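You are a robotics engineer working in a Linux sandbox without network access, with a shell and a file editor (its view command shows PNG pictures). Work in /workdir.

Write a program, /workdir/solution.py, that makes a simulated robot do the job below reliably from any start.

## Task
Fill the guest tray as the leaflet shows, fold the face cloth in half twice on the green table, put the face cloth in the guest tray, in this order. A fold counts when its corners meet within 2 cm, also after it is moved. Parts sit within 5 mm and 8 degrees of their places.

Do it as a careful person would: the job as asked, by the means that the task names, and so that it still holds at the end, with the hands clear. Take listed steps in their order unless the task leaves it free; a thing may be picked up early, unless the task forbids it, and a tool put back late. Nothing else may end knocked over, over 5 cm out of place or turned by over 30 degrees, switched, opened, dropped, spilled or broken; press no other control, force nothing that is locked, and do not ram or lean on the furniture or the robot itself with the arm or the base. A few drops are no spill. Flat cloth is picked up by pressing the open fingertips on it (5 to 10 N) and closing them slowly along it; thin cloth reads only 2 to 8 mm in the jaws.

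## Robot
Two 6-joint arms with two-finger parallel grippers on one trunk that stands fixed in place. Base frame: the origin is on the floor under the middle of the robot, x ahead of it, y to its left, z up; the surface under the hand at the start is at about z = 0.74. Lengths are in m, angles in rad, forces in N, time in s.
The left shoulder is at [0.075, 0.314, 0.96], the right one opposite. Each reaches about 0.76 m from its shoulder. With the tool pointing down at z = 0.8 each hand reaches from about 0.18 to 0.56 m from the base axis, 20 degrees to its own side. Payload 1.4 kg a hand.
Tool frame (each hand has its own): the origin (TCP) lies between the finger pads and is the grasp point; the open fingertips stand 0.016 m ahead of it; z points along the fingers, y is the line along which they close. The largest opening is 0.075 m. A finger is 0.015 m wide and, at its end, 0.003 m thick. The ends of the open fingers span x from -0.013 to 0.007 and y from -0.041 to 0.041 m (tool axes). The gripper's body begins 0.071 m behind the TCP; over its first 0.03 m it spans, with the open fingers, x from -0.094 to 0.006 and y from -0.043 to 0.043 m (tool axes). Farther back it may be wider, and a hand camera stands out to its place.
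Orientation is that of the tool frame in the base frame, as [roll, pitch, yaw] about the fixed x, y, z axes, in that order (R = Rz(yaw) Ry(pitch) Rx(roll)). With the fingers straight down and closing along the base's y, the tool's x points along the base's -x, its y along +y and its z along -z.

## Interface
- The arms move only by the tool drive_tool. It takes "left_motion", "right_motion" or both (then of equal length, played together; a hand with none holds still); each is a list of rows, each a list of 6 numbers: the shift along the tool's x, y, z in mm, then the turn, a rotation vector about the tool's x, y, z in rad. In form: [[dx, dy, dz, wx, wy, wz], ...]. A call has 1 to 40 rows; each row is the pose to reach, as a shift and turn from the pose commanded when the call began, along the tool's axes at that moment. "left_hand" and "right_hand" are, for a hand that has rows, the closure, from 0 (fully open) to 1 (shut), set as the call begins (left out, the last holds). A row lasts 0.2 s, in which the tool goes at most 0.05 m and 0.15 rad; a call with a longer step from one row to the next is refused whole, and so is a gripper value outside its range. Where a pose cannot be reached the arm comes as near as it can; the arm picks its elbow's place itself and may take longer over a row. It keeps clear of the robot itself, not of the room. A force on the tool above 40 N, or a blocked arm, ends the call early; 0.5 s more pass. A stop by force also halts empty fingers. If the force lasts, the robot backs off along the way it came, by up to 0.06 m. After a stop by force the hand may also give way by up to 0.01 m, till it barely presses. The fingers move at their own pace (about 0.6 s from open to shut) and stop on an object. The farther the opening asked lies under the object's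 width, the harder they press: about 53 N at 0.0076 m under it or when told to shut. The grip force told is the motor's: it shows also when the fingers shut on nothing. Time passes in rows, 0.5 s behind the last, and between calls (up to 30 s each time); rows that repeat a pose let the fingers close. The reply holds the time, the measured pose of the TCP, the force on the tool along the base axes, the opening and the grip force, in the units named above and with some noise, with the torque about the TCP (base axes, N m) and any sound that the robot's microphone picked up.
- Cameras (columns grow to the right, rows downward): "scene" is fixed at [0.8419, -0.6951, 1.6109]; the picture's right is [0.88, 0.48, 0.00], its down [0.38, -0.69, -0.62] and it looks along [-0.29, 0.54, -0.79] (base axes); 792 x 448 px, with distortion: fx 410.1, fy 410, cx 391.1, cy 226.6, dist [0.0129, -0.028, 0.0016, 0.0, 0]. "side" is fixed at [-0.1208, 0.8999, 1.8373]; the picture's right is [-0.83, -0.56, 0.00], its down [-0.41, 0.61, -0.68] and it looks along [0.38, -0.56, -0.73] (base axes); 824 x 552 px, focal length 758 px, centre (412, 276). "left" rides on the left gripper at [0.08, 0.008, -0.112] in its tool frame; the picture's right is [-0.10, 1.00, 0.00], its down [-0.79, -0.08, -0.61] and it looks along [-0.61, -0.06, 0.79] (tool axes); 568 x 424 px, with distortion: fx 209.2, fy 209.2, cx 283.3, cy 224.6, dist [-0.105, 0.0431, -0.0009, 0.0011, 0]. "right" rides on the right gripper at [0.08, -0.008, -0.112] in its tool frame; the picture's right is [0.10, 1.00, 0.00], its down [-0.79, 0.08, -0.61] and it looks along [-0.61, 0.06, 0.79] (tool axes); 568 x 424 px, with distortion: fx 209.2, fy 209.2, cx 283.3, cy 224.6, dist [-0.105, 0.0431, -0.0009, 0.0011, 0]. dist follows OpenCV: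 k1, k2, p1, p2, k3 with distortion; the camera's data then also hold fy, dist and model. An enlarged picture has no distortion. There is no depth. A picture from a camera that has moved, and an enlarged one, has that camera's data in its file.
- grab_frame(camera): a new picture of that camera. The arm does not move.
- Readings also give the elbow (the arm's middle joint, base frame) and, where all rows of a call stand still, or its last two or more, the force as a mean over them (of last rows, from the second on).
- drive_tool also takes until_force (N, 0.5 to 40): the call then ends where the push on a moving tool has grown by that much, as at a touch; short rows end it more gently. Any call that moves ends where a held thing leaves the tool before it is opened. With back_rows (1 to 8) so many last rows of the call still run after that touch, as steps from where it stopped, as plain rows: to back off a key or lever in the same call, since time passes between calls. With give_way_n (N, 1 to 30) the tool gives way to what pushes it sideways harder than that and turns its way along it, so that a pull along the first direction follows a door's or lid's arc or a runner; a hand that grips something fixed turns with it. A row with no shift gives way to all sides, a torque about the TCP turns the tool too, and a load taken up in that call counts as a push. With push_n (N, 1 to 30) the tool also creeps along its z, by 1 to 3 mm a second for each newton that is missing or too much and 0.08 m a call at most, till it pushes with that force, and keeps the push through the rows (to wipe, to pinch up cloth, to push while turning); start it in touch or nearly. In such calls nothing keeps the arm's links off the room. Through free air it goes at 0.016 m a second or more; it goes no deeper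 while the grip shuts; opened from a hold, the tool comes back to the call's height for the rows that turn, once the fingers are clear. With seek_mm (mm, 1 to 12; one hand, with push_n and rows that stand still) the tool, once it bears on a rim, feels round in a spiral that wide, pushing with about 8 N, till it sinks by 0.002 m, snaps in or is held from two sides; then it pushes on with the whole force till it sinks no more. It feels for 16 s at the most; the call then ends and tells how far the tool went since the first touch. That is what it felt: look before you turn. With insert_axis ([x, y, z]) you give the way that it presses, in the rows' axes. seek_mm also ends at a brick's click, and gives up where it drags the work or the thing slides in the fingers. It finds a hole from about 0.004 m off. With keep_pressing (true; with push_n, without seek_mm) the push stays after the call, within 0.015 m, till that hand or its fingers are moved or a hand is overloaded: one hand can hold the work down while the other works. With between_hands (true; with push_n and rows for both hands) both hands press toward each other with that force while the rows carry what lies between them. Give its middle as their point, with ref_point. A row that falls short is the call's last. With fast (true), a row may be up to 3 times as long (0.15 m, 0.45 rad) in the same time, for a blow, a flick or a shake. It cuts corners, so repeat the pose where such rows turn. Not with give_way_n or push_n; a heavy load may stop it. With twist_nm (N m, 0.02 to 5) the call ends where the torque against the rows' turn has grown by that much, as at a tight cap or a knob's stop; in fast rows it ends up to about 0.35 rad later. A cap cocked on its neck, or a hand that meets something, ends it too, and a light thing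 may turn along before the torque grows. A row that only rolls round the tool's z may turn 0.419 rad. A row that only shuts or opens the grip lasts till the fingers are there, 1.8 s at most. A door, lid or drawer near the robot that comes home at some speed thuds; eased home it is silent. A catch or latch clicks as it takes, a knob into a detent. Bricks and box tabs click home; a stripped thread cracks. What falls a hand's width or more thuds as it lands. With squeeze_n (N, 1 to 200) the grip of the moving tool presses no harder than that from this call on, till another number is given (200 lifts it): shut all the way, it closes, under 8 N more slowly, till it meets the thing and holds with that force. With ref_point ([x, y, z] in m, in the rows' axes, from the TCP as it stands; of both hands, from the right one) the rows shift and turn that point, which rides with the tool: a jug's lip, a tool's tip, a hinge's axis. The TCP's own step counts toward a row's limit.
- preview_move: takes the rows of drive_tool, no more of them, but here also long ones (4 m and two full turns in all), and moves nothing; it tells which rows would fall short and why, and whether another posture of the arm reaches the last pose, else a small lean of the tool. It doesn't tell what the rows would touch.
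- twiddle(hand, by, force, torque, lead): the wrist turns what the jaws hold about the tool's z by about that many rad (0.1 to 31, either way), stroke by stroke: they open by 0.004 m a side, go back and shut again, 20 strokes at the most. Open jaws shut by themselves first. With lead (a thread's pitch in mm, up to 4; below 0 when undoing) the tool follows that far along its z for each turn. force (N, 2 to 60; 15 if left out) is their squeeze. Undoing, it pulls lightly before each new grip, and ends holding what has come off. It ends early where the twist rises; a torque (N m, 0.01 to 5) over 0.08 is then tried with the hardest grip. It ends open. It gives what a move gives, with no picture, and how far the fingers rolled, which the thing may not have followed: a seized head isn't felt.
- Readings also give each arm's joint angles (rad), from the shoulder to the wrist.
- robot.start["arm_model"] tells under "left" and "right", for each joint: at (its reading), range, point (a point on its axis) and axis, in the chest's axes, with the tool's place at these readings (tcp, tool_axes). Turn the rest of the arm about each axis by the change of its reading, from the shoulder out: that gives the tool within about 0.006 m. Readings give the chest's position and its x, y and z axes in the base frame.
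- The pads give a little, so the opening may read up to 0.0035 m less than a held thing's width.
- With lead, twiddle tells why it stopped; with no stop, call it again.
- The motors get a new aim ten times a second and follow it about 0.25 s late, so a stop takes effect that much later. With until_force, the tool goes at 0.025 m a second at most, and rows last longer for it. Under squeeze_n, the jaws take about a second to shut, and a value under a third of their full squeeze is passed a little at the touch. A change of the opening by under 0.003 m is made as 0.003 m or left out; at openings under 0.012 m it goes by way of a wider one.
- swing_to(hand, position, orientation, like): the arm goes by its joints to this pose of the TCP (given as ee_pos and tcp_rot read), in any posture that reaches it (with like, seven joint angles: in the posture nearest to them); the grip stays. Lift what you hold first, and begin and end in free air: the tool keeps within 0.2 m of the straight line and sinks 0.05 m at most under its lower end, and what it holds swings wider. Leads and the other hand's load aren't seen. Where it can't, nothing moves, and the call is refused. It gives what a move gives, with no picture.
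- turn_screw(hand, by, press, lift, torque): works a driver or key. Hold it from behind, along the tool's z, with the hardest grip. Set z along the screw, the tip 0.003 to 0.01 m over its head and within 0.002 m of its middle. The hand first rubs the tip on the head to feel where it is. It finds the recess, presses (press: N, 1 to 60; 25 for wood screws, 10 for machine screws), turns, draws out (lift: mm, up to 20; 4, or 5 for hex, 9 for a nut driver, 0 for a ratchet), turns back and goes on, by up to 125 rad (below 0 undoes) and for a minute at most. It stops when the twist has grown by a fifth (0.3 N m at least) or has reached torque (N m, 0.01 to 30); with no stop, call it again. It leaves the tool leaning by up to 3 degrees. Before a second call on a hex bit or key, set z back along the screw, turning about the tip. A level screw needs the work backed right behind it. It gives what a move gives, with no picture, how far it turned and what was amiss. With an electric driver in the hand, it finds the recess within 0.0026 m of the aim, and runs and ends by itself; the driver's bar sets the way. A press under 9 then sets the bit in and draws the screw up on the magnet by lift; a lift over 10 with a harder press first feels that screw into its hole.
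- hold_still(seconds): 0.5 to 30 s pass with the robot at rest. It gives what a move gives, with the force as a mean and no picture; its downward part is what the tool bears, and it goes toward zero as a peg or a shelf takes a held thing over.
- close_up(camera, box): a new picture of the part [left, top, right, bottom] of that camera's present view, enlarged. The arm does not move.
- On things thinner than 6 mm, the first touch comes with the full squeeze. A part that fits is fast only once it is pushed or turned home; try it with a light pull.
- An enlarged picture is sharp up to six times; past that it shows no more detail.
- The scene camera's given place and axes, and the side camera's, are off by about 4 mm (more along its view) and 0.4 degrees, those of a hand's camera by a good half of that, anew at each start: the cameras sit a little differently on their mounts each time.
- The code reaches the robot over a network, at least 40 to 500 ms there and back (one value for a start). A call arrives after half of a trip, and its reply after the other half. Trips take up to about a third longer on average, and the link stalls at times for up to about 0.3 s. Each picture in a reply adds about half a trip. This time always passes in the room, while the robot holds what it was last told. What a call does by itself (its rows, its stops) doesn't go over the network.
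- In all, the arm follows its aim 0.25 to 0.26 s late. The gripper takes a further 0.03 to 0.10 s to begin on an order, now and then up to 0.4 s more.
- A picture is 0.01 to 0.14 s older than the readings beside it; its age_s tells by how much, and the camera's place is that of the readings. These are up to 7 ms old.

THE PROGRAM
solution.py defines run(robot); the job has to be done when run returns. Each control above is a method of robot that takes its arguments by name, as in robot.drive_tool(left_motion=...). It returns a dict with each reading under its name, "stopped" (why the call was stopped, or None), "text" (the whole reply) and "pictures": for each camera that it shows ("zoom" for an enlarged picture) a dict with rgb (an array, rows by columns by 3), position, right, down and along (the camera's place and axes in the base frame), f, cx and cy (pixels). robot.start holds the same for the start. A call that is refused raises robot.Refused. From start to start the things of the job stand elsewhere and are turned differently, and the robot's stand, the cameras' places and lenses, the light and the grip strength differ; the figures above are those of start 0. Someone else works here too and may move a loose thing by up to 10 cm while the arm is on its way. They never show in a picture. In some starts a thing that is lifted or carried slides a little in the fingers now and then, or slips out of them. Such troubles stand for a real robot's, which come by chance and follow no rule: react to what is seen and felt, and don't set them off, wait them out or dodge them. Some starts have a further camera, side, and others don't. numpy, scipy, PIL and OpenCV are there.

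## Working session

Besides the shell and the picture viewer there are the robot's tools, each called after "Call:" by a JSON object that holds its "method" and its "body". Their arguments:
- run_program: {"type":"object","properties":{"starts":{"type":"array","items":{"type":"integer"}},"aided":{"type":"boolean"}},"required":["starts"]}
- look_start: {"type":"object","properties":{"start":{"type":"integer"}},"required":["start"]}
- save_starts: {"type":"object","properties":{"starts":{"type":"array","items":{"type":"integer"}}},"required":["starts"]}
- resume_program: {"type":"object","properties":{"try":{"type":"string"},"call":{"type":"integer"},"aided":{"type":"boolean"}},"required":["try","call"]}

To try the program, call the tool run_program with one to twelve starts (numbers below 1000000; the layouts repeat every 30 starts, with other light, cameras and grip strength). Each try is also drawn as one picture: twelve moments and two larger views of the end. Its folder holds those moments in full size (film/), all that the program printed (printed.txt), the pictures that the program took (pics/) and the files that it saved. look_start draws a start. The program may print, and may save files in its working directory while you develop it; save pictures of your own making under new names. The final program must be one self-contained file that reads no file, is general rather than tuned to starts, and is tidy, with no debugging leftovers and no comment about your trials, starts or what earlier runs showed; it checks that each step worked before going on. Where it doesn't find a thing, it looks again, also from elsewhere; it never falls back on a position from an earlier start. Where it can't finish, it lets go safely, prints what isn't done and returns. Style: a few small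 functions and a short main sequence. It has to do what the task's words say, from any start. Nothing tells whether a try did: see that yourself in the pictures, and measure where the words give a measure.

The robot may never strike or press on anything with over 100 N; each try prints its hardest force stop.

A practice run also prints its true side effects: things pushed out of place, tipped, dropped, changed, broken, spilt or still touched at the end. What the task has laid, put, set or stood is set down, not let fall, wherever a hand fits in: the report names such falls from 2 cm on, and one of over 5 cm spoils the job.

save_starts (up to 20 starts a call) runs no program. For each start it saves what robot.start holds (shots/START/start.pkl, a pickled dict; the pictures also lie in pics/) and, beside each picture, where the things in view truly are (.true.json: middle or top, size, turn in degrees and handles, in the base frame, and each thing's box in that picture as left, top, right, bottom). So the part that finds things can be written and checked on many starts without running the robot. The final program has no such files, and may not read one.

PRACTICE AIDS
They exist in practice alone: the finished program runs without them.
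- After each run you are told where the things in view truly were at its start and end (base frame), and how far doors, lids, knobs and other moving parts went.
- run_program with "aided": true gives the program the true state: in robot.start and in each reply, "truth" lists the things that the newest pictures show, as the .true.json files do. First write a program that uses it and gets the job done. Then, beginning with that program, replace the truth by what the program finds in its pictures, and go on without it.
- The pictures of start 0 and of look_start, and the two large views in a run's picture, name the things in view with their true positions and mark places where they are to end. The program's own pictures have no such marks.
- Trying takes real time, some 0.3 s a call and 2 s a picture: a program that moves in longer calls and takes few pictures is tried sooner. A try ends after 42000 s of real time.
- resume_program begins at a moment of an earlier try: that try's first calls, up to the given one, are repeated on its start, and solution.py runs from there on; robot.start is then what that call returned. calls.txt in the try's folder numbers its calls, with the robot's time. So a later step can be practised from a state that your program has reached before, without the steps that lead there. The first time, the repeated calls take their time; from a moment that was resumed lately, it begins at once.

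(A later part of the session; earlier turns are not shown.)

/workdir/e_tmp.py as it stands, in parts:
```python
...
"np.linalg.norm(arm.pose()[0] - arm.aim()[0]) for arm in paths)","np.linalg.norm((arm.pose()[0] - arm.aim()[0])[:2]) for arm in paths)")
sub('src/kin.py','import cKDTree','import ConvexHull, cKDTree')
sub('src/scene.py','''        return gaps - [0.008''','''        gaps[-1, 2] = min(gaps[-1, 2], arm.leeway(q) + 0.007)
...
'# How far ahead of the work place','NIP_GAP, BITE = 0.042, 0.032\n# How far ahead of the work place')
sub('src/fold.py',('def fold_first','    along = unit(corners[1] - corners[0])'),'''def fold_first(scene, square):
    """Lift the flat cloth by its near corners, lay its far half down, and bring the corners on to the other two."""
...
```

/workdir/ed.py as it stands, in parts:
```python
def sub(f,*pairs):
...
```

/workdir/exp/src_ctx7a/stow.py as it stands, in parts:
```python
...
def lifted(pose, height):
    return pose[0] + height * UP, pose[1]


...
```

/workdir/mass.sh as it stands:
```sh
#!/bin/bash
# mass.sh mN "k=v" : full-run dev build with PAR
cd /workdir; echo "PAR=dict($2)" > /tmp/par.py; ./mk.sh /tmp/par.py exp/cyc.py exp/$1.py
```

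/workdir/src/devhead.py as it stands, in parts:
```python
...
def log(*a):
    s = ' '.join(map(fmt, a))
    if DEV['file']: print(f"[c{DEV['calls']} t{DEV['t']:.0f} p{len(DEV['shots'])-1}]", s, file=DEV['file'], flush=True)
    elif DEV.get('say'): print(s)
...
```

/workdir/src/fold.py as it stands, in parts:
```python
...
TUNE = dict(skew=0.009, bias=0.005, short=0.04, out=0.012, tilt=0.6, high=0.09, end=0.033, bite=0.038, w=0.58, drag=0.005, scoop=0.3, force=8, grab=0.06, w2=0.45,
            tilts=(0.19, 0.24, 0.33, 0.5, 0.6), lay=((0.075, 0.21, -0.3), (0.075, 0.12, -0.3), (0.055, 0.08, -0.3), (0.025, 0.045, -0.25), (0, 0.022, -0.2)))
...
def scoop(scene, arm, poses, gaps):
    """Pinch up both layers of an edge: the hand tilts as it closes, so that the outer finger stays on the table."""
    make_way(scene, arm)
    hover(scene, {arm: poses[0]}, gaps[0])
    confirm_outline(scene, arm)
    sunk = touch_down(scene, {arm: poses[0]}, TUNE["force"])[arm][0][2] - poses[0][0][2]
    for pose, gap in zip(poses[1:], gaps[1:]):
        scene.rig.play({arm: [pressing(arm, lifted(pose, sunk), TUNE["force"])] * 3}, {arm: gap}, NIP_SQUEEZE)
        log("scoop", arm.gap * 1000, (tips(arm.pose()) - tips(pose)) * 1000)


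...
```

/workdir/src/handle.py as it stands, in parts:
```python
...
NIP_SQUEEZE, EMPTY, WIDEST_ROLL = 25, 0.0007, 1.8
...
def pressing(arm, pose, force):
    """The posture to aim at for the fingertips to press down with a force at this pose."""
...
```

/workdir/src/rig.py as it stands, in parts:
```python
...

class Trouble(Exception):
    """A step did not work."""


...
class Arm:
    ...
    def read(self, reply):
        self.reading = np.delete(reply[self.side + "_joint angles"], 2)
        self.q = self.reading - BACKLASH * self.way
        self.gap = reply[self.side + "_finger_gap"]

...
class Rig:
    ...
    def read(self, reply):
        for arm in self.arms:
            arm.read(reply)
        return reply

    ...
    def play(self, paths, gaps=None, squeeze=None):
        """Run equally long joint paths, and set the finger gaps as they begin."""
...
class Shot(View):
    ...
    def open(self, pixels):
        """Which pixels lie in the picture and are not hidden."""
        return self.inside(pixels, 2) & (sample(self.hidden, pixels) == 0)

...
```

View /workdir/v/s.png

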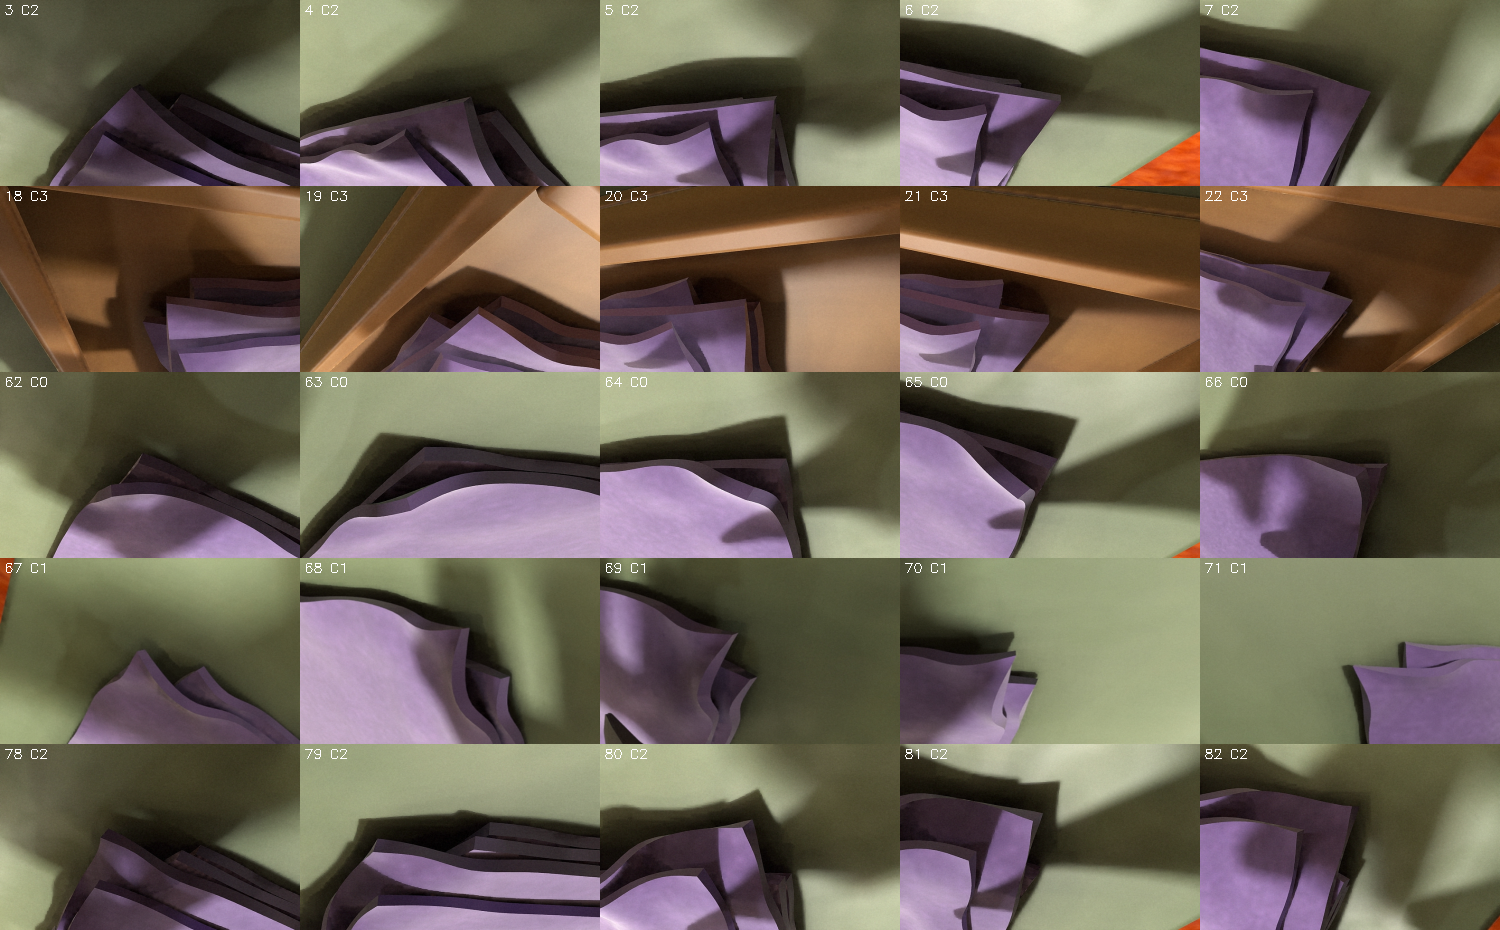

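```bash
cd /workdir && sed -n '/^class Rig/,$p' src/rig.py
```

```text
class Rig:
    """Moves the arms along joint paths, and takes pictures."""

    def __init__(self, robot):
        self.robot = robot
        self.arms = self.left, self.right = [Arm(side, robot.start) for side in SIDES]
        self.scene_error = Unknown(np.zeros(6), [0.004, 0.004, 0.008] + [0.007] * 3)
        self.tints, self.screen = {}, None
        self.lenses = {camera: View(robot.start["pictures"][camera]) for camera in ("scene", *SIDES)}
        for arm in self.arms:
            position, axes = forward(arm.side, np.delete(robot.start["arm_model"][arm.side]["at"], 2))
            lens = self.lenses[arm.side]
            arm.eye = (lens.position - position) @ axes, axes.T @ lens.axes
            self.take_over(arm)

    def read(self, reply):
        for arm in self.arms:
            arm.read(reply)
        return reply

    def take_over(self, arm):
        """Command the pose where the arm is, so that the commanded pose is known."""
        arm.sent = forward(arm.side, arm.reading)
        try:
            self.read(self.robot.swing_to(hand=arm.side, position=arm.sent[0].tolist(),
                                          orientation=Rotation.from_matrix(arm.sent[1]).as_euler("xyz").tolist(),
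                                          like=np.insert(arm.reading, 2, 0).tolist()))
        except self.robot.Refused as why:
            log("take_over refused", why)
        arm.goal, arm.trim = arm.q.copy(), np.zeros(6)

    def play(self, paths, gaps=None, squeeze=None):
        """Run equally long joint paths, and set the finger gaps as they begin."""
        poses = {arm: [arm.sent] + [forward(arm.side, arm.command(q)) for q in path] for arm, path in paths.items()}
        poses = spaced(poses, 0.048, 0.145)
        for first in range(0, len(next(iter(poses.values()))), 40):
            call = {arm.side + "_hand": float(np.clip(1 - gap / OPENING, 0, 1)) for arm, gap in (gaps or {}).items()}
            call.update({"squeeze_n": squeeze} if squeeze else {})
            for arm in paths:
                origin, axes = arm.sent
                batch = poses[arm][first:first + 40]
                call[arm.side + "_motion"] = [
                    np.r_[(p - origin) @ axes * 1000, Rotation.from_matrix(axes.T @ r).as_rotvec()].tolist()
                    for p, r in batch]
                arm.sent = batch[-1]
            reply = self.read(self.robot.drive_tool(**call))
            if reply["stopped"] or "short" in reply["text"]:
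                log("STOPPED", reply["stopped"], [t for t in reply["text"].split("\n") if "short" in t])
                miss = max(np.linalg.norm((arm.pose()[0] - arm.aim()[0])[:2]) for arm in paths)
                for arm in paths:
                    self.take_over(arm)
                if reply["stopped"] or miss > 0.02:
                    raise Trouble("the move was cut short")
                return

    def follow(self, waypoints, speed=0.15, **grip):
        """Move tools in straight lines through equally many true poses."""
        poses = spaced({arm: [arm.aim(), *way] for arm, way in waypoints.items()}, speed / 5, min(speed, 0.11))
        paths = {arm: [arm.solve(*pose) for pose in way] for arm, way in poses.items()}
        if any(q is None for path in paths.values() for q in path):
            raise Trouble("a pose is out of reach")
        self.play(paths, **grip)

    def swing(self, goals, **grip):
        """Move arms evenly by their joints."""
        count = 1 + int(max(np.abs(q - arm.goal).max() for arm, q in goals.items()) / 0.1)
        self.play({arm: np.linspace(arm.goal, q, count + 1)[1:] for arm, q in goals.items()}, **grip)

    def grip(self, gaps, squeeze=None, rows=3):
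        self.play({arm: [arm.goal] * rows for arm in gaps}, gaps, squeeze)

    def rest(self, seconds=0.5):
        self.read(self.robot.hold_still(seconds=seconds))

    def settle(self, arm, position, within, joints=range(5), weights=(1, 1, 1), rounds=3):
        """Work off what friction has left between the TCP and a position, with as few joints as will do."""
        for _ in range(rounds):
            miss = (position - arm.pose()[0]) * weights
            log("miss", miss * 1000)
            if np.linalg.norm(miss) < within:
                break
            if np.abs(arm.goal - arm.q).max() > 0.025:
                self.follow({arm: [(arm.aim()[0] + 0.8 * miss, arm.aim()[1])] * 3})
                continue
            levers = jacobian(arm.side, arm.q)[:3] * np.c_[list(weights)]
            options = []
            for chosen in map(list, itertools.chain(*[itertools.combinations(joints, count) for count in (1, 2, 3)])):
                step = np.zeros(6)
                step[chosen] = np.clip(np.linalg.lstsq(levers[:, chosen], miss, rcond=0.05)[0], -0.04, 0.04)
                cost = np.sum((miss - levers @ step) ** 2) + np.sum((0.002 * levers[:, chosen]) ** 2) + 0.03 ** 2 * step @ step
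                options.append((cost, step))
            step = min(options, key=lambda option: option[0])[1]
            before, way = arm.q.copy(), arm.way.copy()
            arm.nudge(step)
            self.play({arm: [arm.goal] * 3})
            log("nudge", (step * 1000).round(1), ((arm.q - before) * 1000).round(1), way * arm.way, (arm.trim * arm.way * 1000).round(1))

    def other(self, arm):
        return self.left if arm is self.right else self.right

    def clearance(self, arm, points, neighbour=None):
        """Distance from points of one arm to the trunk, its own base and the other arm, parked unless given."""
        return np.minimum.reduce([box_distance(points, *TRUNK[0][[0, -1]]) - 0.012,
                                  box_distance(points - arm.base, (0, 0, -0.1), (0, 0, 0)) - 0.085,
                                  (neighbour or self.other(arm).parked_bulk).query(points, distance_upper_bound=0.07)[0] - 0.025])

    def look(self, arm=None, around=None):
        """A picture from a hand's camera or the scene camera, enlarged to show the given points."""
        camera = arm.side if arm else "scene"
        lens = self.lenses[camera]
        box = None
        if around is not None:
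            pixels = lens.project(around, eye_pose(arm, arm.q) if arm else None)
            middle, half = (pixels.max(0) + pixels.min(0)) / 2, np.ptp(pixels, axis=0) / 2
            half = lens.size * max(*(half / lens.size), 1 / 12)
            if half[0] < 0.45 * lens.size[0]:
                middle = np.clip(middle, half, lens.size - half)
                box = np.r_[middle - half, middle + half].round().astype(int).tolist()
        if box:
            picture = self.robot.close_up(camera=camera, box=box)["pictures"]["zoom"]
        else:
            picture = self.robot.grab_frame(camera=camera)["pictures"][camera]
        return Shot(picture, self, arm)


def spaced(poses, step, angle):
    """Poses after the first, with more in between, so that no tool goes farther than step or turns more than angle."""
    result = {arm: [] for arm in poses}
    for i in range(len(next(iter(poses.values()))) - 1):
        legs = {arm: (way[i + 1][0] - way[i][0], Rotation.from_matrix(way[i + 1][1] @ way[i][1].T).as_rotvec())
                for arm, way in poses.items()}
        count = 1 + int(max(max(np.linalg.norm(d) / step, np.linalg.norm(w) / angle) for d, w in legs.values()))
        for arm, (d, w) in legs.items():
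            position, axes = poses[arm][i]
            result[arm] += [(position + d * t, spin(w * t) @ axes) for t in np.arange(1, count + 1) / count]
    return result


def nudged(position, axes, error):
    return position + axes @ error[:3], axes @ spin(error[3:])


def eye_pose(arm, q):
    position, axes = arm.pose(q)
    return nudged(position + axes @ arm.eye[0], axes @ arm.eye[1], arm.mount.value)


class Shot(View):
    """A picture whose camera pose follows the calibration, with what the robot hides marked."""

    def __init__(self, picture, rig, arm):
        super().__init__(picture)
        self.arm, self.q = arm, arm.q.copy() if arm else None
        self.given, self.screen = (self.position, self.axes), rig.screen
        self.error = Unknown(np.zeros(6), [0.0007] * 3 + [0.0025] * 3) if arm else rig.scene_error
        self.unknowns = [self.error] + ([arm.offsets, arm.stand, arm.mount] if arm else [])
        self.position, self.axes = self.pose()
        self.smooth = cv2.GaussianBlur(self.rgb.astype(np.float32), (0, 0), 0.8)
        self.hidden = np.zeros(self.rgb.shape[:2], np.uint8)
        for solid in TRUNK + [s for other in rig.arms for s in (other.solids()[3:-2] if other is arm else other.solids())]:
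            self.hide(solid)
        self.tint = rig.tints[arm] = table_tint(self, rig.tints.get(arm))
        keep(self)

    def pose(self):
        return nudged(*(eye_pose(self.arm, self.q) if self.arm else self.given), self.error.value)

    def hide(self, solid, margin=0.001):
        solid = solid[(solid - self.position) @ self.axes[:, 2] > 0.02]
        if len(solid) > 2:
            hull = cv2.convexHull(np.clip(self.project(solid), -2e4, 2e4).astype(np.int32))
            cv2.fillConvexPoly(self.hidden, hull, 255)
            cv2.polylines(self.hidden, [hull], True, 255, int(3 + 2 * margin * self.scale(solid).mean()))

    def open(self, pixels):
        """Which pixels lie in the picture and are not hidden."""
        return self.inside(pixels, 2) & (sample(self.hidden, pixels) == 0)

    def sees(self, points):
        """Which points are hidden neither by the robot nor by the leaflet."""
        ways = self.position - points
        ways = ways * np.minimum(1, 0.27 / np.maximum(ways[..., 2:], 1e-3))
        blocked = [self.screen.clearance(points + share * ways) < 0.01 for share in np.linspace(0.05, 1, 12)]
        return self.open(self.project(points)) & ~np.any(blocked, 0)

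    def colours(self, pixels=None):
        """Colours relative to the table's."""
        return chroma(self.smooth if pixels is None else sample(self.smooth, pixels)) - self.tint

    def painted(self, paint):
        """How well each pixel suits a colour."""
        return paint(self.colours()).astype(np.float32)
```

```bash
cd /workdir && grep -n "class Trouble" -A3 src/*.py; python3 - <<'E'
from ed import sub
import re
s=open('src/rig.py').read() if 'class Trouble' in open('src/rig.py').read() else None
f='src/rig.py' if s else 'src/kin.py'
s=open(f).read()
m=re.search(r'class Trouble\(Exception\):\n    """.*"""\n',s)
s=s[:m.end()]+'\n\nclass Slip(Trouble):\n    """What was between the fingers has left them."""\n'+s[m.end():]
open(f,'w').write(s)
sub('src/rig.py','''                if reply["stopped"] or miss > 0.02:
''','''                if "left the tool" in str(reply["stopped"]):
                    raise Slip("the load has slipped")
                if reply["stopped"] or miss > 0.02:
''')
sub('src/fold.py','''        scene.rig.play({arm: [pressing(arm, lifted(pose, sunk), TUNE["force"])] * 3}, {arm: gap}, NIP_SQUEEZE)
''','''        with contextlib.suppress(Slip):
            scene.rig.play({arm: [pressing(arm, lifted(pose, sunk), TUNE["force"])] * 3}, {arm: gap}, NIP_SQUEEZE)
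''')
E
./mass.sh m1 "n=5,limit=75,vary=dict(skew=(.007,.011),w2=(.4,.5),grab=(.05,.06),short=(.04,.048))"
```

```text
src/rig.py:10:class Trouble(Exception):
src/rig.py-11-    """A step did not work."""
src/rig.py-12-
src/rig.py-13-
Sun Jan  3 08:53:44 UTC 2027
```

Call:
{"method": "run_program", "body": {"starts": [1,2,3,4,5,11,14,17,18,19,21,28], "aided": true}}

```text
start 1: the program ran to its end; ended at 2520 s after 928 calls; force stops 0; side effects: none; picture: runs/059_start1/film.png
truly, at the start (base frame, m): guest tray middle [0.424, -0.289, 0.753], turned -80.0 degrees; round soap dish middle [0.579, 0.086, 0.751], turned -13.0 degrees; round honey soap middle [0.298, 0.025, 0.754], turned -94.0 degrees; hand salve pot middle [0.536, 0.176, 0.761], turned 9.0 degrees; votive candle middle [0.723, 0.288, 0.765], turned -126.0 degrees; lip balm tube middle [0.294, 0.165, 0.773], turned -80.0 degrees; face cloth middle [0.439, 0.009, 0.761], its own corners [[0.457, 0.0, 0.743], [0.485, -0.09, 0.751], [0.476, -0.089, 0.771], [0.479, 0.144, 0.743]], 26% lying open; green table top [0.56, -0.05, 0.74], turned -90.0 degrees; guest tray top [0.373, -0.298, 0.746], turned -80.0 degrees; guest tray leaflet middle [0.754, -0.163, 0.873], turned -94.0 degrees
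truly, at the end (base frame, m): guest tray middle [0.424, -0.289, 0.753], turned -80.0 degrees; round soap dish middle [0.513, -0.213, 0.757], turned -44.0 degrees; round honey soap middle [0.511, -0.211, 0.766], turned -134.0 degrees; hand salve pot middle [0.55, -0.289, 0.767], turned -73.0 degrees; votive candle middle [0.517, -0.35, 0.771], turned 63.0 degrees; lip balm tube middle [0.493, -0.287, 0.779], turned -175.0 degrees; face cloth middle [0.385, -0.294, 0.761], its own corners [[0.345, -0.37, 0.768], [0.338, -0.383, 0.751], [0.345, -0.379, 0.755], [0.343, -0.383, 0.766]], 25% lying open; green table top [0.56, -0.05, 0.74], turned -90.0 degrees; guest tray top [0.373, -0.298, 0.746], turned -80.0 degrees

start 2: the simulator could not run this start; take another

start 3: the program ran to its end; ended at 2872 s after 1174 calls; force stops 1, the hardest at 40 N; side effects: none; picture: runs/059_start3/film.png
truly, at the start (base frame, m): guest tray middle [0.475, -0.27, 0.753], turned 176.0 degrees; round soap dish middle [0.513, 0.249, 0.751], turned -104.0 degrees; round honey soap middle [0.409, 0.286, 0.754], turned -87.0 degrees; hand salve pot middle [0.323, 0.177, 0.761], turned -53.0 degrees; votive candle middle [0.33, 0.036, 0.765], turned 67.0 degrees; lip balm tube middle [0.404, 0.182, 0.773], turned -85.0 degrees; face cloth middle [0.453, 0.048, 0.758], its own corners [[0.495, 0.029, 0.743], [0.515, -0.065, 0.747], [0.402, 0.035, 0.743], [0.483, 0.17, 0.743]], 31% lying open; green table top [0.61, -0.05, 0.74], turned -90.0 degrees; guest tray top [0.478, -0.218, 0.746], turned 176.0 degrees
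truly, at the end (base frame, m): guest tray middle [0.474, -0.27, 0.753], turned 176.0 degrees; round soap dish middle [0.529, -0.373, 0.757], turned 105.0 degrees; round honey soap middle [0.528, -0.372, 0.766], turned -132.0 degrees; hand salve pot middle [0.447, -0.392, 0.767], turned -171.0 degrees; votive candle middle [0.395, -0.347, 0.771], turned 5.0 degrees; lip balm tube middle [0.46, -0.345, 0.779], turned -170.0 degrees; face cloth middle [0.395, 0.115, 0.749], its own corners [[0.306, -0.03, 0.747], [0.303, 0.005, 0.747], [0.35, 0.296, 0.747], [0.475, 0.085, 0.767]], 52% lying open; green table top [0.61, -0.05, 0.74], turned -90.0 degrees; guest tray top [0.478, -0.218, 0.746], turned 176.0 degrees
, arm, part, pose)
    ~~~~^^^^^^^^^^^^^^^^^^^^^^^^
  File "solution.py", line 1319, in pick
    raise Trouble(f"the {part.name} is not where it was")
<run_path>.Trouble: the balm is not where it was

start 4: the simulator could not run this start; take another

start 5: the program ran to its end; ended at 2479 s after 895 calls; force stops 0; side effects: none; picture: runs/059_start5/film.png
truly, at the start (base frame, m): guest tray middle [0.514, -0.254, 0.753], turned 116.0 degrees; round soap dish middle [0.642, 0.275, 0.751], turned 13.0 degrees; round honey soap middle [0.39, 0.206, 0.754], turned 178.0 degrees; hand salve pot middle [0.595, 0.081, 0.761], turned 59.0 degrees; votive candle middle [0.495, 0.369, 0.765], turned -48.0 degrees; lip balm tube middle [0.553, 0.281, 0.773], turned -115.0 degrees; face cloth middle [0.489, 0.059, 0.761], its own corners [[0.507, 0.05, 0.743], [0.535, -0.04, 0.751], [0.526, -0.039, 0.771], [0.529, 0.194, 0.743]], 26% lying open; green table top [0.61, 0.0, 0.74], turned -90.0 degrees; guest tray top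 [0.561, -0.231, 0.746], turned 116.0 degrees
truly, at the end (base frame, m): guest tray middle [0.514, -0.254, 0.753], turned 116.0 degrees; round soap dish middle [0.449, -0.351, 0.757], turned -98.0 degrees; round honey soap middle [0.45, -0.351, 0.766], turned 89.0 degrees; hand salve pot middle [0.393, -0.289, 0.767], turned -21.0 degrees; votive candle middle [0.409, -0.224, 0.771], turned -69.0 degrees; lip balm tube middle [0.451, -0.277, 0.779], turned 138.0 degrees; face cloth middle [0.388, 0.094, 0.748], its own corners [[0.418, 0.261, 0.743], [0.468, 0.191, 0.755], [0.426, 0.114, 0.743], [0.257, 0.065, 0.689]], 55% lying open; green table top [0.61, 0.0, 0.74], turned -90.0 degrees; guest tray top [0.561, -0.231, 0.746], turned 116.0 degrees

start 11: the simulator could not run this start; take another

start 14: the program ran to its end; ended at 1534 s after 570 calls; force stops 0; side effects: none; picture: runs/059_start14/film.png
truly, at the start (base frame, m): guest tray middle [0.444, -0.382, 0.753], turned -104.0 degrees; round soap dish middle [0.488, 0.151, 0.751], turned 1.0 degrees; round honey soap middle [0.492, 0.006, 0.754], turned -164.0 degrees; hand salve pot middle [0.254, 0.173, 0.761], turned 55.0 degrees; votive candle middle [0.377, 0.129, 0.765], turned -110.0 degrees; lip balm tube middle [0.399, 0.259, 0.773], turned -92.0 degrees; face cloth middle [0.361, -0.071, 0.764], its own corners [[0.382, -0.07, 0.743], [0.43, -0.149, 0.747], [0.426, -0.165, 0.752], [0.346, 0.075, 0.749]], 24% lying open; green table top [0.51, -0.1, 0.74], turned -90.0 degrees; guest tray top [0.393, -0.37, 0.746], turned -104.0 degrees
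truly, at the end (base frame, m): guest tray middle [0.444, -0.382, 0.753], turned -104.0 degrees; round soap dish middle [0.558, -0.348, 0.757], turned 180.0 degrees; round honey soap middle [0.559, -0.349, 0.766], turned 153.0 degrees; hand salve pot middle [0.56, -0.43, 0.767], turned -64.0 degrees; votive candle middle [0.507, -0.473, 0.771], turned -21.0 degrees; lip balm tube middle [0.509, -0.408, 0.779], turned -144.0 degrees; face cloth middle [0.361, 0.122, 0.75], its own corners [[0.399, -0.028, 0.758], [0.302, 0.209, 0.743], [0.506, 0.214, 0.746], [0.335, -0.024, 0.743]], 51% lying open; green table top [0.51, -0.1, 0.74], turned -90.0 degrees; guest tray top [0.394, -0.37, 0.746], turned -104.0 degrees
olution.py", line 1160, in travel
    knots = route(scene, arm, goal, gap)
  File "solution.py", line 1151, in route
    raise Trouble("there is no free way")
<run_path>.Trouble: there is no free way

start 17: the simulator could not run this start; take another

start 18: the simulator could not run this start; take another

start 19: the program ran to its end; ended at 2734 s after 1112 calls; force stops 0; side effects: none; picture: runs/059_start19/film.png
truly, at the start (base frame, m): guest tray middle [0.399, -0.274, 0.753], turned -85.0 degrees; round soap dish middle [0.28, 0.269, 0.751], turned -104.0 degrees; round honey soap middle [0.629, 0.304, 0.754], turned 173.0 degrees; hand salve pot middle [0.74, 0.214, 0.761], turned 158.0 degrees; votive candle middle [0.552, 0.067, 0.765], turned 179.0 degrees; lip balm tube middle [0.471, 0.186, 0.773], turned -64.0 degrees; face cloth middle [0.456, -0.034, 0.762], its own corners [[0.481, -0.044, 0.743], [0.468, -0.145, 0.747], [0.491, -0.003, 0.79], [0.536, 0.055, 0.745]], 24% lying open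; green table top [0.56, -0.05, 0.74], turned -90.0 degrees; guest tray top [0.347, -0.279, 0.746], turned -85.0 degrees
truly, at the end (base frame, m): guest tray middle [0.399, -0.273, 0.753], turned -84.0 degrees; round soap dish middle [0.494, -0.202, 0.757], turned -134.0 degrees; round honey soap middle [0.495, -0.202, 0.766], turned 90.0 degrees; hand salve pot middle [0.525, -0.281, 0.767], turned 66.0 degrees; votive candle middle [0.488, -0.338, 0.771], turned 1.0 degrees; lip balm tube middle [0.468, -0.274, 0.779], turned -165.0 degrees; face cloth middle [0.352, -0.268, 0.761], its own corners [[0.304, -0.356, 0.749], [0.327, -0.352, 0.769], [0.304, -0.344, 0.749], [0.306, -0.338, 0.754]], 26% lying open; green table top [0.56, -0.05, 0.74], turned -90.0 degrees; guest tray top [0.347, -0.278, 0.746], turned -84.0 degrees

start 21: the program ran to its end; ended at 2404 s after 985 calls; force stops 0; side effects: none; picture: runs/059_start21/film.png
truly, at the start (base frame, m): guest tray middle [0.461, -0.327, 0.753], turned -70.0 degrees; round soap dish middle [0.605, 0.008, 0.751], turned 168.0 degrees; round honey soap middle [0.348, 0.121, 0.754], turned 117.0 degrees; hand salve pot middle [0.564, 0.208, 0.761], turned 167.0 degrees; votive candle middle [0.298, 0.204, 0.765], turned 95.0 degrees; lip balm tube middle [0.377, 0.182, 0.773], turned -63.0 degrees; face cloth middle [0.471, 0.015, 0.765], its own corners [[0.486, 0.015, 0.743], [0.519, -0.074, 0.752], [0.496, -0.1, 0.743], [0.507, 0.115, 0.743]], 23% lying open; green table top [0.61, -0.1, 0.74], turned -90.0 degrees; guest tray top [0.412, -0.345, 0.746], turned -70.0 degrees
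truly, at the end (base frame, m): guest tray middle [0.461, -0.328, 0.753], turned -70.0 degrees; round soap dish middle [0.536, -0.237, 0.757], turned 45.0 degrees; round honey soap middle [0.534, -0.238, 0.766], turned 99.0 degrees; hand salve pot middle [0.584, -0.304, 0.767], turned 75.0 degrees; votive candle middle [0.563, -0.369, 0.771], turned 10.0 degrees; lip balm tube middle [0.529, -0.312, 0.779], turned -133.0 degrees; face cloth middle [0.429, -0.337, 0.76], its own corners [[0.385, -0.417, 0.749], [0.391, -0.417, 0.778], [0.393, -0.425, 0.756], [0.399, -0.423, 0.75]], 25% lying open; green table top [0.61, -0.1, 0.74], turned -90.0 degrees; guest tray top [0.412, -0.346, 0.746], turned -70.0 degrees

start 28: the simulator could not run this start; take another
```

```bash
cd /workdir; ls -d runs/059*; for s in 2 4 11 17 18 28; do ls -la runs/059_start$s 2>/dev/null | head -8; done; df -h . | tail -1; du -sh runs/059_start1 runs; ls -la runs/059_start1 | head -30; free -m
```

```text
runs/059_start1
runs/059_start11
runs/059_start14
runs/059_start17
runs/059_start18
runs/059_start19
runs/059_start2
runs/059_start21
runs/059_start28
runs/059_start3
runs/059_start4
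runs/059_start5
total 132
drwxr-xr-x   4 agent agent   4096 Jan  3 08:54 .
drwxr-xr-x 108 agent agent   4096 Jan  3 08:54 ..
drwxr-xr-x   2 agent agent   4096 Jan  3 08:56 .link
-rw-r--r--   1 agent agent    747 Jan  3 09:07 log.txt
drwxr-xr-x   2 agent agent   4096 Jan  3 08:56 pics
-rw-r--r--   1 agent agent      0 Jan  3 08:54 printed.txt
-rw-r--r--   1 agent agent 111775 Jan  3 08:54 solution.py
total 132
drwxr-xr-x   4 agent agent   4096 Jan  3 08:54 .
drwxr-xr-x 108 agent agent   4096 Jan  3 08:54 ..
drwxr-xr-x   2 agent agent   4096 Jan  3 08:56 .link
-rw-r--r--   1 agent agent    129 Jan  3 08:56 log.txt
drwxr-xr-x   2 agent agent   4096 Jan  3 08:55 pics
-rw-r--r--   1 agent agent      0 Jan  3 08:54 printed.txt
-rw-r--r--   1 agent agent 111775 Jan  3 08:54 solution.py
total 132
drwxr-xr-x   4 agent agent   4096 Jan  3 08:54 .
drwxr-xr-x 108 agent agent   4096 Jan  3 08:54 ..
drwxr-xr-x   2 agent agent   4096 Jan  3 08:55 .link
-rw-r--r--   1 agent agent    126 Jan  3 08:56 log.txt
drwxr-xr-x   2 agent agent   4096 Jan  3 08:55 pics
-rw-r--r--   1 agent agent      0 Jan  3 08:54 printed.txt
-rw-r--r--   1 agent agent 111775 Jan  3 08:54 solution.py
total 132
drwxr-xr-x   4 agent agent   4096 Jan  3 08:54 .
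drwxr-xr-x 108 agent agent   4096 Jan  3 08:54 ..
drwxr-xr-x   2 agent agent   4096 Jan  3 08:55 .link
-rw-r--r--   1 agent agent    132 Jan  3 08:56 log.txt
drwxr-xr-x   2 agent agent   4096 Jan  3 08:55 pics
-rw-r--r--   1 agent agent      0 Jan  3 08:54 printed.txt
-rw-r--r--   1 agent agent 111775 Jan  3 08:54 solution.py
total 132
drwxr-xr-x   4 agent agent   4096 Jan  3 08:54 .
drwxr-xr-x 108 agent agent   4096 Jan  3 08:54 ..
drwxr-xr-x   2 agent agent   4096 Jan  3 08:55 .link
-rw-r--r--   1 agent agent    129 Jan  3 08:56 log.txt
drwxr-xr-x   2 agent agent   4096 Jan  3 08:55 pics
-rw-r--r--   1 agent agent      0 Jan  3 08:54 printed.txt
-rw-r--r--   1 agent agent 111775 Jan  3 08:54 solution.py
total 132
drwxr-xr-x   4 agent agent   4096 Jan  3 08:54 .
drwxr-xr-x 108 agent agent   4096 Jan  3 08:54 ..
drwxr-xr-x   2 agent agent   4096 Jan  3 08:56 .link
-rw-r--r--   1 agent agent    760 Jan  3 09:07 log.txt
drwxr-xr-x   2 agent agent   4096 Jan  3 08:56 pics
-rw-r--r--   1 agent agent      0 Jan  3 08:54 printed.txt
-rw-r--r--   1 agent agent 111775 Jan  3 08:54 solution.py
/dev/vda        252G  5.4G   76G   7% /
132M	runs/059_start1
3.6G	runs
total 33228
drwxr-xr-x   4 agent agent     4096 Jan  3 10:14 .
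drwxr-xr-x 108 agent agent     4096 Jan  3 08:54 ..
-rw-r--r--   1 agent agent     4986 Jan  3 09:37 bay0.pkl
-rw-r--r--   1 agent agent     4986 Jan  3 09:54 bay1.pkl
-rw-r--r--   1 agent agent     4986 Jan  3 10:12 bay2.pkl
-rw-r--r--   1 agent agent    21451 Jan  1  1970 calls.txt
drwxr-xr-x   2 agent agent     4096 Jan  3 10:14 film
-rw-r--r--   1 agent agent  1493988 Jan  1  1970 film.png
-rw-r--r--   1 agent agent     4986 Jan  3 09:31 flat0.pkl
-rw-r--r--   1 agent agent     4986 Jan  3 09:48 flat1.pkl
-rw-r--r--   1 agent agent     4986 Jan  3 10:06 flat2.pkl
-rw-r--r--   1 agent agent    48877 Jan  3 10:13 log.txt
-rw-r--r--   1 agent agent     4986 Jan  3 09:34 packet0.pkl
-rw-r--r--   1 agent agent     4986 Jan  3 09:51 packet1.pkl
-rw-r--r--   1 agent agent     4986 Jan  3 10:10 packet2.pkl
drwxr-xr-x   2 agent agent    20480 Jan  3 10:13 pics
-rw-r--r--   1 agent agent        0 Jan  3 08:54 printed.txt
-rw-r--r--   1 agent agent 32196269 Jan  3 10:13 shots.pkl
-rw-r--r--   1 agent agent   111775 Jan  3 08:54 solution.py
-rw-r--r--   1 agent agent     4985 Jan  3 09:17 state.pkl
-rw-r--r--   1 agent agent     4986 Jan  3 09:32 strip0.pkl
-rw-r--r--   1 agent agent     4986 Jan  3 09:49 strip1.pkl
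-rw-r--r--   1 agent agent     4986 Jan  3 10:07 strip2.pkl
               total        used        free      shared  buff/cache   available
Mem:            3984         356        3435          13         425        3628
Swap:              0           0           0
```

```bash
cd /workdir && cat > st.py <<'E'
import sys,re,glob,numpy as np
def cl(line): return np.array(eval(re.search(r'\[\[\[.*?\]\]',line).group(0)[1:]))
for d in sorted(sum([glob.glob(f'runs/{a}') for a in sys.argv[1:]],[])):
    try: L=open(d+'/log.txt').read().split('\n')
    except FileNotFoundError: continue
    out=d[5:]+': '; n=0; order=None
    for l in L:
        m=re.match(r'\[c(\d+) t(\d+) p(-?\d+)\] (\S+)(.*)',l)
        if not m: continue
        c,t,p,tag,rest=m.groups()
        if tag=='TUNE': out+='\n  c'+c+' '+','.join(re.findall(r': ([-\d.]+)',rest)).replace('0.','.')+' '; n=0
        elif tag=='open': n+=1
        elif tag=='FLAT': out+=f'flat({n}) '
        elif tag=='FOLD1':
            C=cl(l); o=np.argsort(C[:,1]); r,lf=o[:2],o[2:]
            r=r[np.argsort(C[r,2])]; L1,L2=r; L4=[i for i in lf if (i-L1)%2==1]; L4=L4[0] if L4 else lf[0]; L3=6-L1-L2-L4; order=[L1,L2,L3,L4]
            out+=f'F1 {(C[L2]-C[L1])[:2].tolist()}{(C[L3]-C[L4])[:2].tolist()} '.replace(', ',',')
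        elif tag in('FOLD2','LAID'):
            C=cl(l); C=C[order] if order else C; D=np.linalg.norm(C[:,None,:2]-C[:,:2],axis=2).max()
            out+=f'{tag[0]+tag[-1]} {(C[1:,:2]-C[0,:2]).tolist() if tag!="LAID" else ""}={D:.0f} '.replace(', ',',')
        elif tag=='TROUBLE': out+=f'!c{c}{rest[4:34]}! '
        elif tag=='STOPPED' and 'force' in rest: out+=f'FORCE c{c} '
        elif tag=='VERDICT': out+=f'V{rest} '
    print(out)
E
python3 st.py '059_*'
```

```text
059_start1: 
  c208 .011,.4,.05,.048 flat(11) F1 [1,-5][-21,-16] F2 [[0,-6],[2,-16],[13,-7]]=16 LD =18 
  c494 .007,.4,.05,.04 flat(5) F1 [9,-2][-10,-10] F2 [[6,-3],[-1,-16],[-1,-5]]=16 LD =14 
  c701 .007,.4,.05,.048 flat(6) F1 [3,-1][-10,-11] F2 [[2,-5],[2,-13],[9,-3]]=13 LD =15 !c917 fold is not neat! 
059_start11: 
059_start14: 
  c186 .011,.5,.06,.04 flat(7) F1 [12,0][-21,-12] F2 [[11,-4],[7,-29],[19,-23]]=30 LD =26 
  c399 .011,.5,.06,.04 flat(4) F1 [15,-4][-43,-23] !c519 fold is not neat! 
  c521 .011,.5,.05,.048 !c560re is no free way! 
  c562 .007,.4,.06,.04 !c562re is no free way! !c564re is no free way! 
  c566 .007,.4,.05,.048 !c566re is no free way! !c568re is no free way! 
059_start17: 
059_start18: 
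059_start19: 
  c202 .011,.5,.06,.048 flat(5) !c290 load has slipped! 
  c295 .007,.5,.06,.04 flat(7) !c419 load has slipped! 
  c424 .011,.4,.06,.04 !c460 cloth is not in the fingers! flat(6) F1 [9,-6][-13,-14] F2 [[8,-6],[2,-23],[4,-19]]=23 LD =19 
  c633 .011,.4,.05,.04 flat(5) F1 [7,-6][-21,-17] F2 [[6,-8],[6,-22],[23,-18]]=29 LD =22 
  c844 .011,.4,.06,.048 flat(6) F1 [3,-2][-25,-11] F2 [[0,-6],[-3,-26],[14,-23]]=27 LD =25 
059_start2: 
059_start21: 
  c177 .011,.5,.06,.04 flat(6) F1 [5,-4][-22,-14] F2 [[0,-7],[29,-17],[10,-24]]=34 LD =26 
  c391 .007,.4,.05,.04 flat(4) F1 [3,-2][-10,-10] F2 [[3,-4],[5,-26],[5,-16]]=26 LD =74 
  c593 .011,.4,.05,.04 flat(3) F1 [16,-3][-21,-17] F2 [[14,-6],[8,-20],[22,-17]]=28 LD =27 
  c778 .007,.4,.06,.048 flat(4) F1 [8,2][-6,-11] F2 [[9,1],[1,-6],[0,7]]=13 LD =16 
059_start28: 
059_start3: 
  c192 .007,.5,.06,.04 flat(4) !c263 load has slipped! 
  c268 .007,.5,.05,.048 flat(4) F1 [-3,-3][-16,-12] F2 [[-2,-5],[-3,-9],[5,5]]=16 FORCE c412 !c413 move was cut short! 
  c416 .011,.4,.05,.048 !c456 cloth is not in the fingers! flat(7) F1 [-9,-5][-27,-15] F2 [[-14,-5],[-31,-20],[-1,-19]]=37 LD =48 !c659 fold is not neat! 
  c661 .007,.4,.06,.048 flat(6) F1 [-5,-4][-27,-10] F2 [[-7,-5],[-18,-9],[4,2]]=25 LD =26 
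  c904 .007,.5,.05,.048 flat(6) !c1051 lower half of the cloth does ! !c1068 balm is not where it was! !c1086 balm is not where it was! !c1104 balm is not where it was! !c1122 balm is not where it was! !c1140 balm is not where it was! !c1158 balm is not where it was! 
059_start4: 
059_start5: 
  c197 .011,.5,.06,.04 flat(5) F1 [-2,-5][-16,-13] !c311 cloth is out of reach! 
  c313 .007,.4,.05,.048 flat(4) F1 [0,0][-10,-7] F2 [[-1,-1],[3,-9],[9,3]]=13 LD =25 
  c493 .007,.5,.05,.048 flat(3) F1 [2,1][-22,-6] F2 [[-1,0],[0,-8],[9,8]]=18 LD =19 
  c675 .007,.4,.06,.048 flat(9) !c864 load has slipped! 
```

```bash
cd /workdir; cat src/survey.py; cat runs/059_start2/log.txt | cut -c1-150; head -12 runs/059_start1/log.txt | cut -c1-120; sed -n '/^def likeness/,/^class/p' src/parts.py; sed -n '/^def take_stock/,/^def /p' src/stow.py
```

```text
# ---------------------------------------------------- survey and calibration

# Inward bearing, distance and height of the TCP; inward heading, lean and inward roll of the tool.
LOOKOUTS = [(0.35, 0.24, 1.02, 0, 0.1, 0), (0.1, 0.33, 0.97, 0, 0, 1.2), (0.0, 0.4, 0.92, 0, 0.1, 0.2),
            (0.3, 0.3, 0.92, 1.3, 0.35, -1.0), (0.5, 0.26, 0.9, 0, -0.35, 0), (0.9, 0.36, 0.97, 0, 0.05, -1.3),
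            (0.9, 0.47, 0.92, -1.0, 0.35, 0.6), (0.5, 0.42, 1.05, 0, 0.55, 0), (0.7, 0.6, 0.89, 0, 0.65, 0)]


def lookout(arm, bearing, distance, height, heading, lean, roll):
    inward = -SIDES[arm.side]
    position = at_level(arm.base + distance * turn(2, inward * bearing)[:, 0], height)
    return inverse(arm.side, position, hand_axes(inward * (bearing + heading), lean, inward * roll))


def parking_posture(rig, arm):
    """A folded posture that keeps out of the scene camera's view of the table."""
    lens = rig.lenses["scene"]
    costs = []
    postures = [np.array([swivel, -0.5, 1.9, 1.2, np.pi / 2, 0]) for swivel in (-0.3, -0.7, -1.1, -1.5)]
    for q in postures:
        shadow = lens.on_level(lens.project(np.concatenate(arm.solids(q))), TABLE_Z)
        costs.append(np.mean(box_distance(shadow[:, :2], (0.17, -0.55), (0.9, 0.55)) < 0) - 0.01 * q[0])
    return postures[np.argmin(costs)]


def calibrate(rig, shots, table, tray, reaches):
    """Fit the arms, the cameras, the table and the tray to all the shots together."""
    free = [table.place, tray.place] + [u for shot in shots for u in shot.unknowns]
    return refine(shots, [table, tray], free, reaches)


def survey(rig):
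    """Find the table, the tray and the leaflet, and calibrate the arms on them."""
    for arm in rig.arms:
        arm.parked = parking_posture(rig, arm)
        arm.parked_bulk = arm.bulk(arm.parked)
    rig.swing({arm: arm.parked for arm in rig.arms})
    wide = rig.look()
    table = find_table(wide)
    tray, close = find_tray(rig, wide)
    shots = [wide, close]
    for arm in rig.arms:
        for place in LOOKOUTS:
            rig.swing({arm: lookout(arm, *place)})
            rig.rest()
            shots.append(rig.look(arm))
        rig.swing({arm: arm.parked})
    for arm in rig.arms:
        own = [shot for shot in shots if shot.arm is arm]
        log("coarse", refine(own, [table, tray], [arm.offsets, arm.stand], (48, 32, 16)))
    log("calibration", calibrate(rig, shots, table, tray, (12, 6, 3, 3)))
    leaflet = rig.screen = find_leaflet([shot for shot in shots if shot.arm and shot.position[2] > 1.07], table)
    for shot in shots:
        shot.hide(leaflet.corners(), 0.005)
    log("calibration", calibrate(rig, shots, table, tray, (3,)))
    return table, tray, leaflet, shots
[c5 t4 p1] tray shares [0.9686, 0.5114]
[c61 t79 p19] coarse 0.7001
[c61 t79 p19] coarse 0.6883
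[c61 t79 p19] calibration 0.8007
[c61 t79 p19] calibration 0.8319
[c62 t79 p20] tray 0.8671 [0.5226, -0.1453, 1.802]
[c62 t79 p20] locate dish 1.789 [0.661, 0.4384, 0.7404] [-0.0015, -0.002, 1.0] [0.659, 0.436, 0.751]
[c62 t79 p20] locate soap 1.7236 [0.3151, 0.3833, 0.7407] [0.0002, 0.0008, 1.0] [0.313, 0.382, 0.754]
[c62 t79 p20] locate pot 1.7495 [0.5393, 0.4864, 0.7403] [-0.0005, -0.0008, 1.0] [0.537, 0.484, 0.761]
[c62 t79 p20] locate candle 1.606 [0.3695, 0.1818, 0.7394] [0.0, 0.003, 1.0] [0.368, 0.18, 0.765]
[c62 t79 p20] locate balm 1.4738 [0.4639, 0.4119, 0.7406] [-0.0012, 0.0011, 1.0] [0.462, 0.41, 0.773]
[c62 t79 p20] stock True []
[c5 t5 p1] tray shares [0.3743, 0.8143]
[c61 t91 p19] coarse 0.6766
[c61 t91 p19] coarse 0.7786
[c61 t91 p19] calibration 0.8021
[c61 t91 p19] calibration 0.8454
[c62 t91 p20] tray 0.8527 [0.425, -0.2898, 4.8799]
[c62 t91 p20] locate dish 1.8855 [0.581, 0.0856, 0.7401] [-0.0011, 0.0013, 1.0] [0.579, 0.086, 0.751]
[c62 t91 p20] locate soap 1.8059 [0.2991, 0.0246, 0.7404] [0.0003, 0.0008, 1.0] [0.298, 0.025, 0.754]
[c62 t91 p20] locate pot 1.7661 [0.5375, 0.1758, 0.7397] [-0.0001, 0.0003, 1.0] [0.536, 0.176, 0.761]
[c62 t91 p20] locate candle 1.5403 [0.7253, 0.2882, 0.7389] [-0.0007, 0.0012, 1.0] [0.723, 0.288, 0.765]
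[c62 t91 p20] locate balm 1.5654 [0.2947, 0.1646, 0.7404] [0.0005, -0.0002, 1.0] [0.294, 0.165, 0.773]
[c62 t91 p20] stock True []
def likeness(part, shots, origins, axis):
    """How much the shots look like the part at each origin: its colours inside its outline, and not around it."""
    probes = np.r_[ring(0.8 * part.radius, 8), ring(1.15 * part.radius + 0.004, 8)[:5]]
    total, weight = 0, 0.3
    for shot in shots:
        sight, clear = (origins - shot.position)[:, None], shot.sees(origins + part.height * axis)
        aside = unit(np.cross(sight, axis))
        beyond = np.cross(aside, axis) * np.sign(sight @ axis)[..., None]
        for paint, height, way, share in ((part.head, 0.95, 1, 0.7), (part.foot, 0.05, -1, 0.3)):
            pixels = shot.project(origins[:, None] + height * part.height * axis
                                  + probes[:, :1] * aside + way * probes[:, 1:] * beyond)
            values, seen = sample(shot.painted(paint), pixels), shot.open(pixels).all(1) & clear
            total = total + share * seen * (values[:, :8].mean(1) - values[:, 8:].mean(1))
            weight = weight + share * seen
    return total / weight


def fit_part(part, shots, reach):
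    """Fit a part to its outline, setting out from all round its pose; gives the best share of it that a shot shows."""
    shots = [shot for shot in shots if shot.sees(part.world(part.corners)).mean() > 0.4]
    shots = sorted(shots, key=lambda shot: -shot.scale(part.middle()))[:3]
    starts = 0.7 * part.place.spread * block_diag([[0, 0], *ring(1, 6)], [[1], [-1]], at_level(ring(1, 6), 0))
    starts = [start for start in starts if not 0 < np.linalg.norm(start * np.repeat([1, part.grip], 3)) < reach / 2]
    best = 0, part.place.value
    for start in starts if shots else []:
        part.place.value = start
        widest = max(reach * shots[0].scale(part.middle()), 3)
        refine(shots, [part], [part.place], np.geomspace(widest, 2.5, 2 + int(np.log2(widest / 2.5))))
        best = max(best, (max(refine([shot], [part], [], (2,)) for shot in shots), part.place.value), key=first)
        if best[0] > 0.82:
            break
    share, part.place.value = best
    return share


def measure(part, shot, pose, doubt, sunk=0.0):
    """Fit a part close to a pose, or farther off and leaning if that fits much better; gives the share found."""
    best = -1, None
    for spread in (np.array([1, 1, 1, 15, 15, 0.01]) * doubt, (0.006, 0.006, 0.009, 0.35, 0.35, 1e-4)):
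        if best[0] < 0.75:
            part.put(*pose, spread, sunk)
            share = fit_part(part, [shot], 0.004)
            if share > best[0] + 0.1:
                best = share, part.place
    share, part.place = best
    return share


def peaks(points, scores, count, apart):
    """The best scoring points, each some way from the others."""
    scores = scores.copy()
    for _ in range(count):
        best = scores.argmax()
        yield points[best], scores[best]
        scores[np.linalg.norm(points - points[best], axis=1) < apart] = -np.inf
def take_stock(scene, shots):
    """Find the tray, the cloth and the loose parts; if need be from all lookouts, and also lying on their sides."""
    found, missing = scene.find_tray_again(shots), scene.update(shots, STANDING)
    if missing or not found:
        shots = look_round(scene, range(len(LOOKOUTS)))
        found, missing = scene.find_tray_again(shots), scene.update(shots, STANDING + LYING)
    log("stock", found, [part.name for part in missing])
    for part in missing:
        part.frame = None
    if not found:
        raise Trouble("the tray is not found")


def move_on(scene, part):
```

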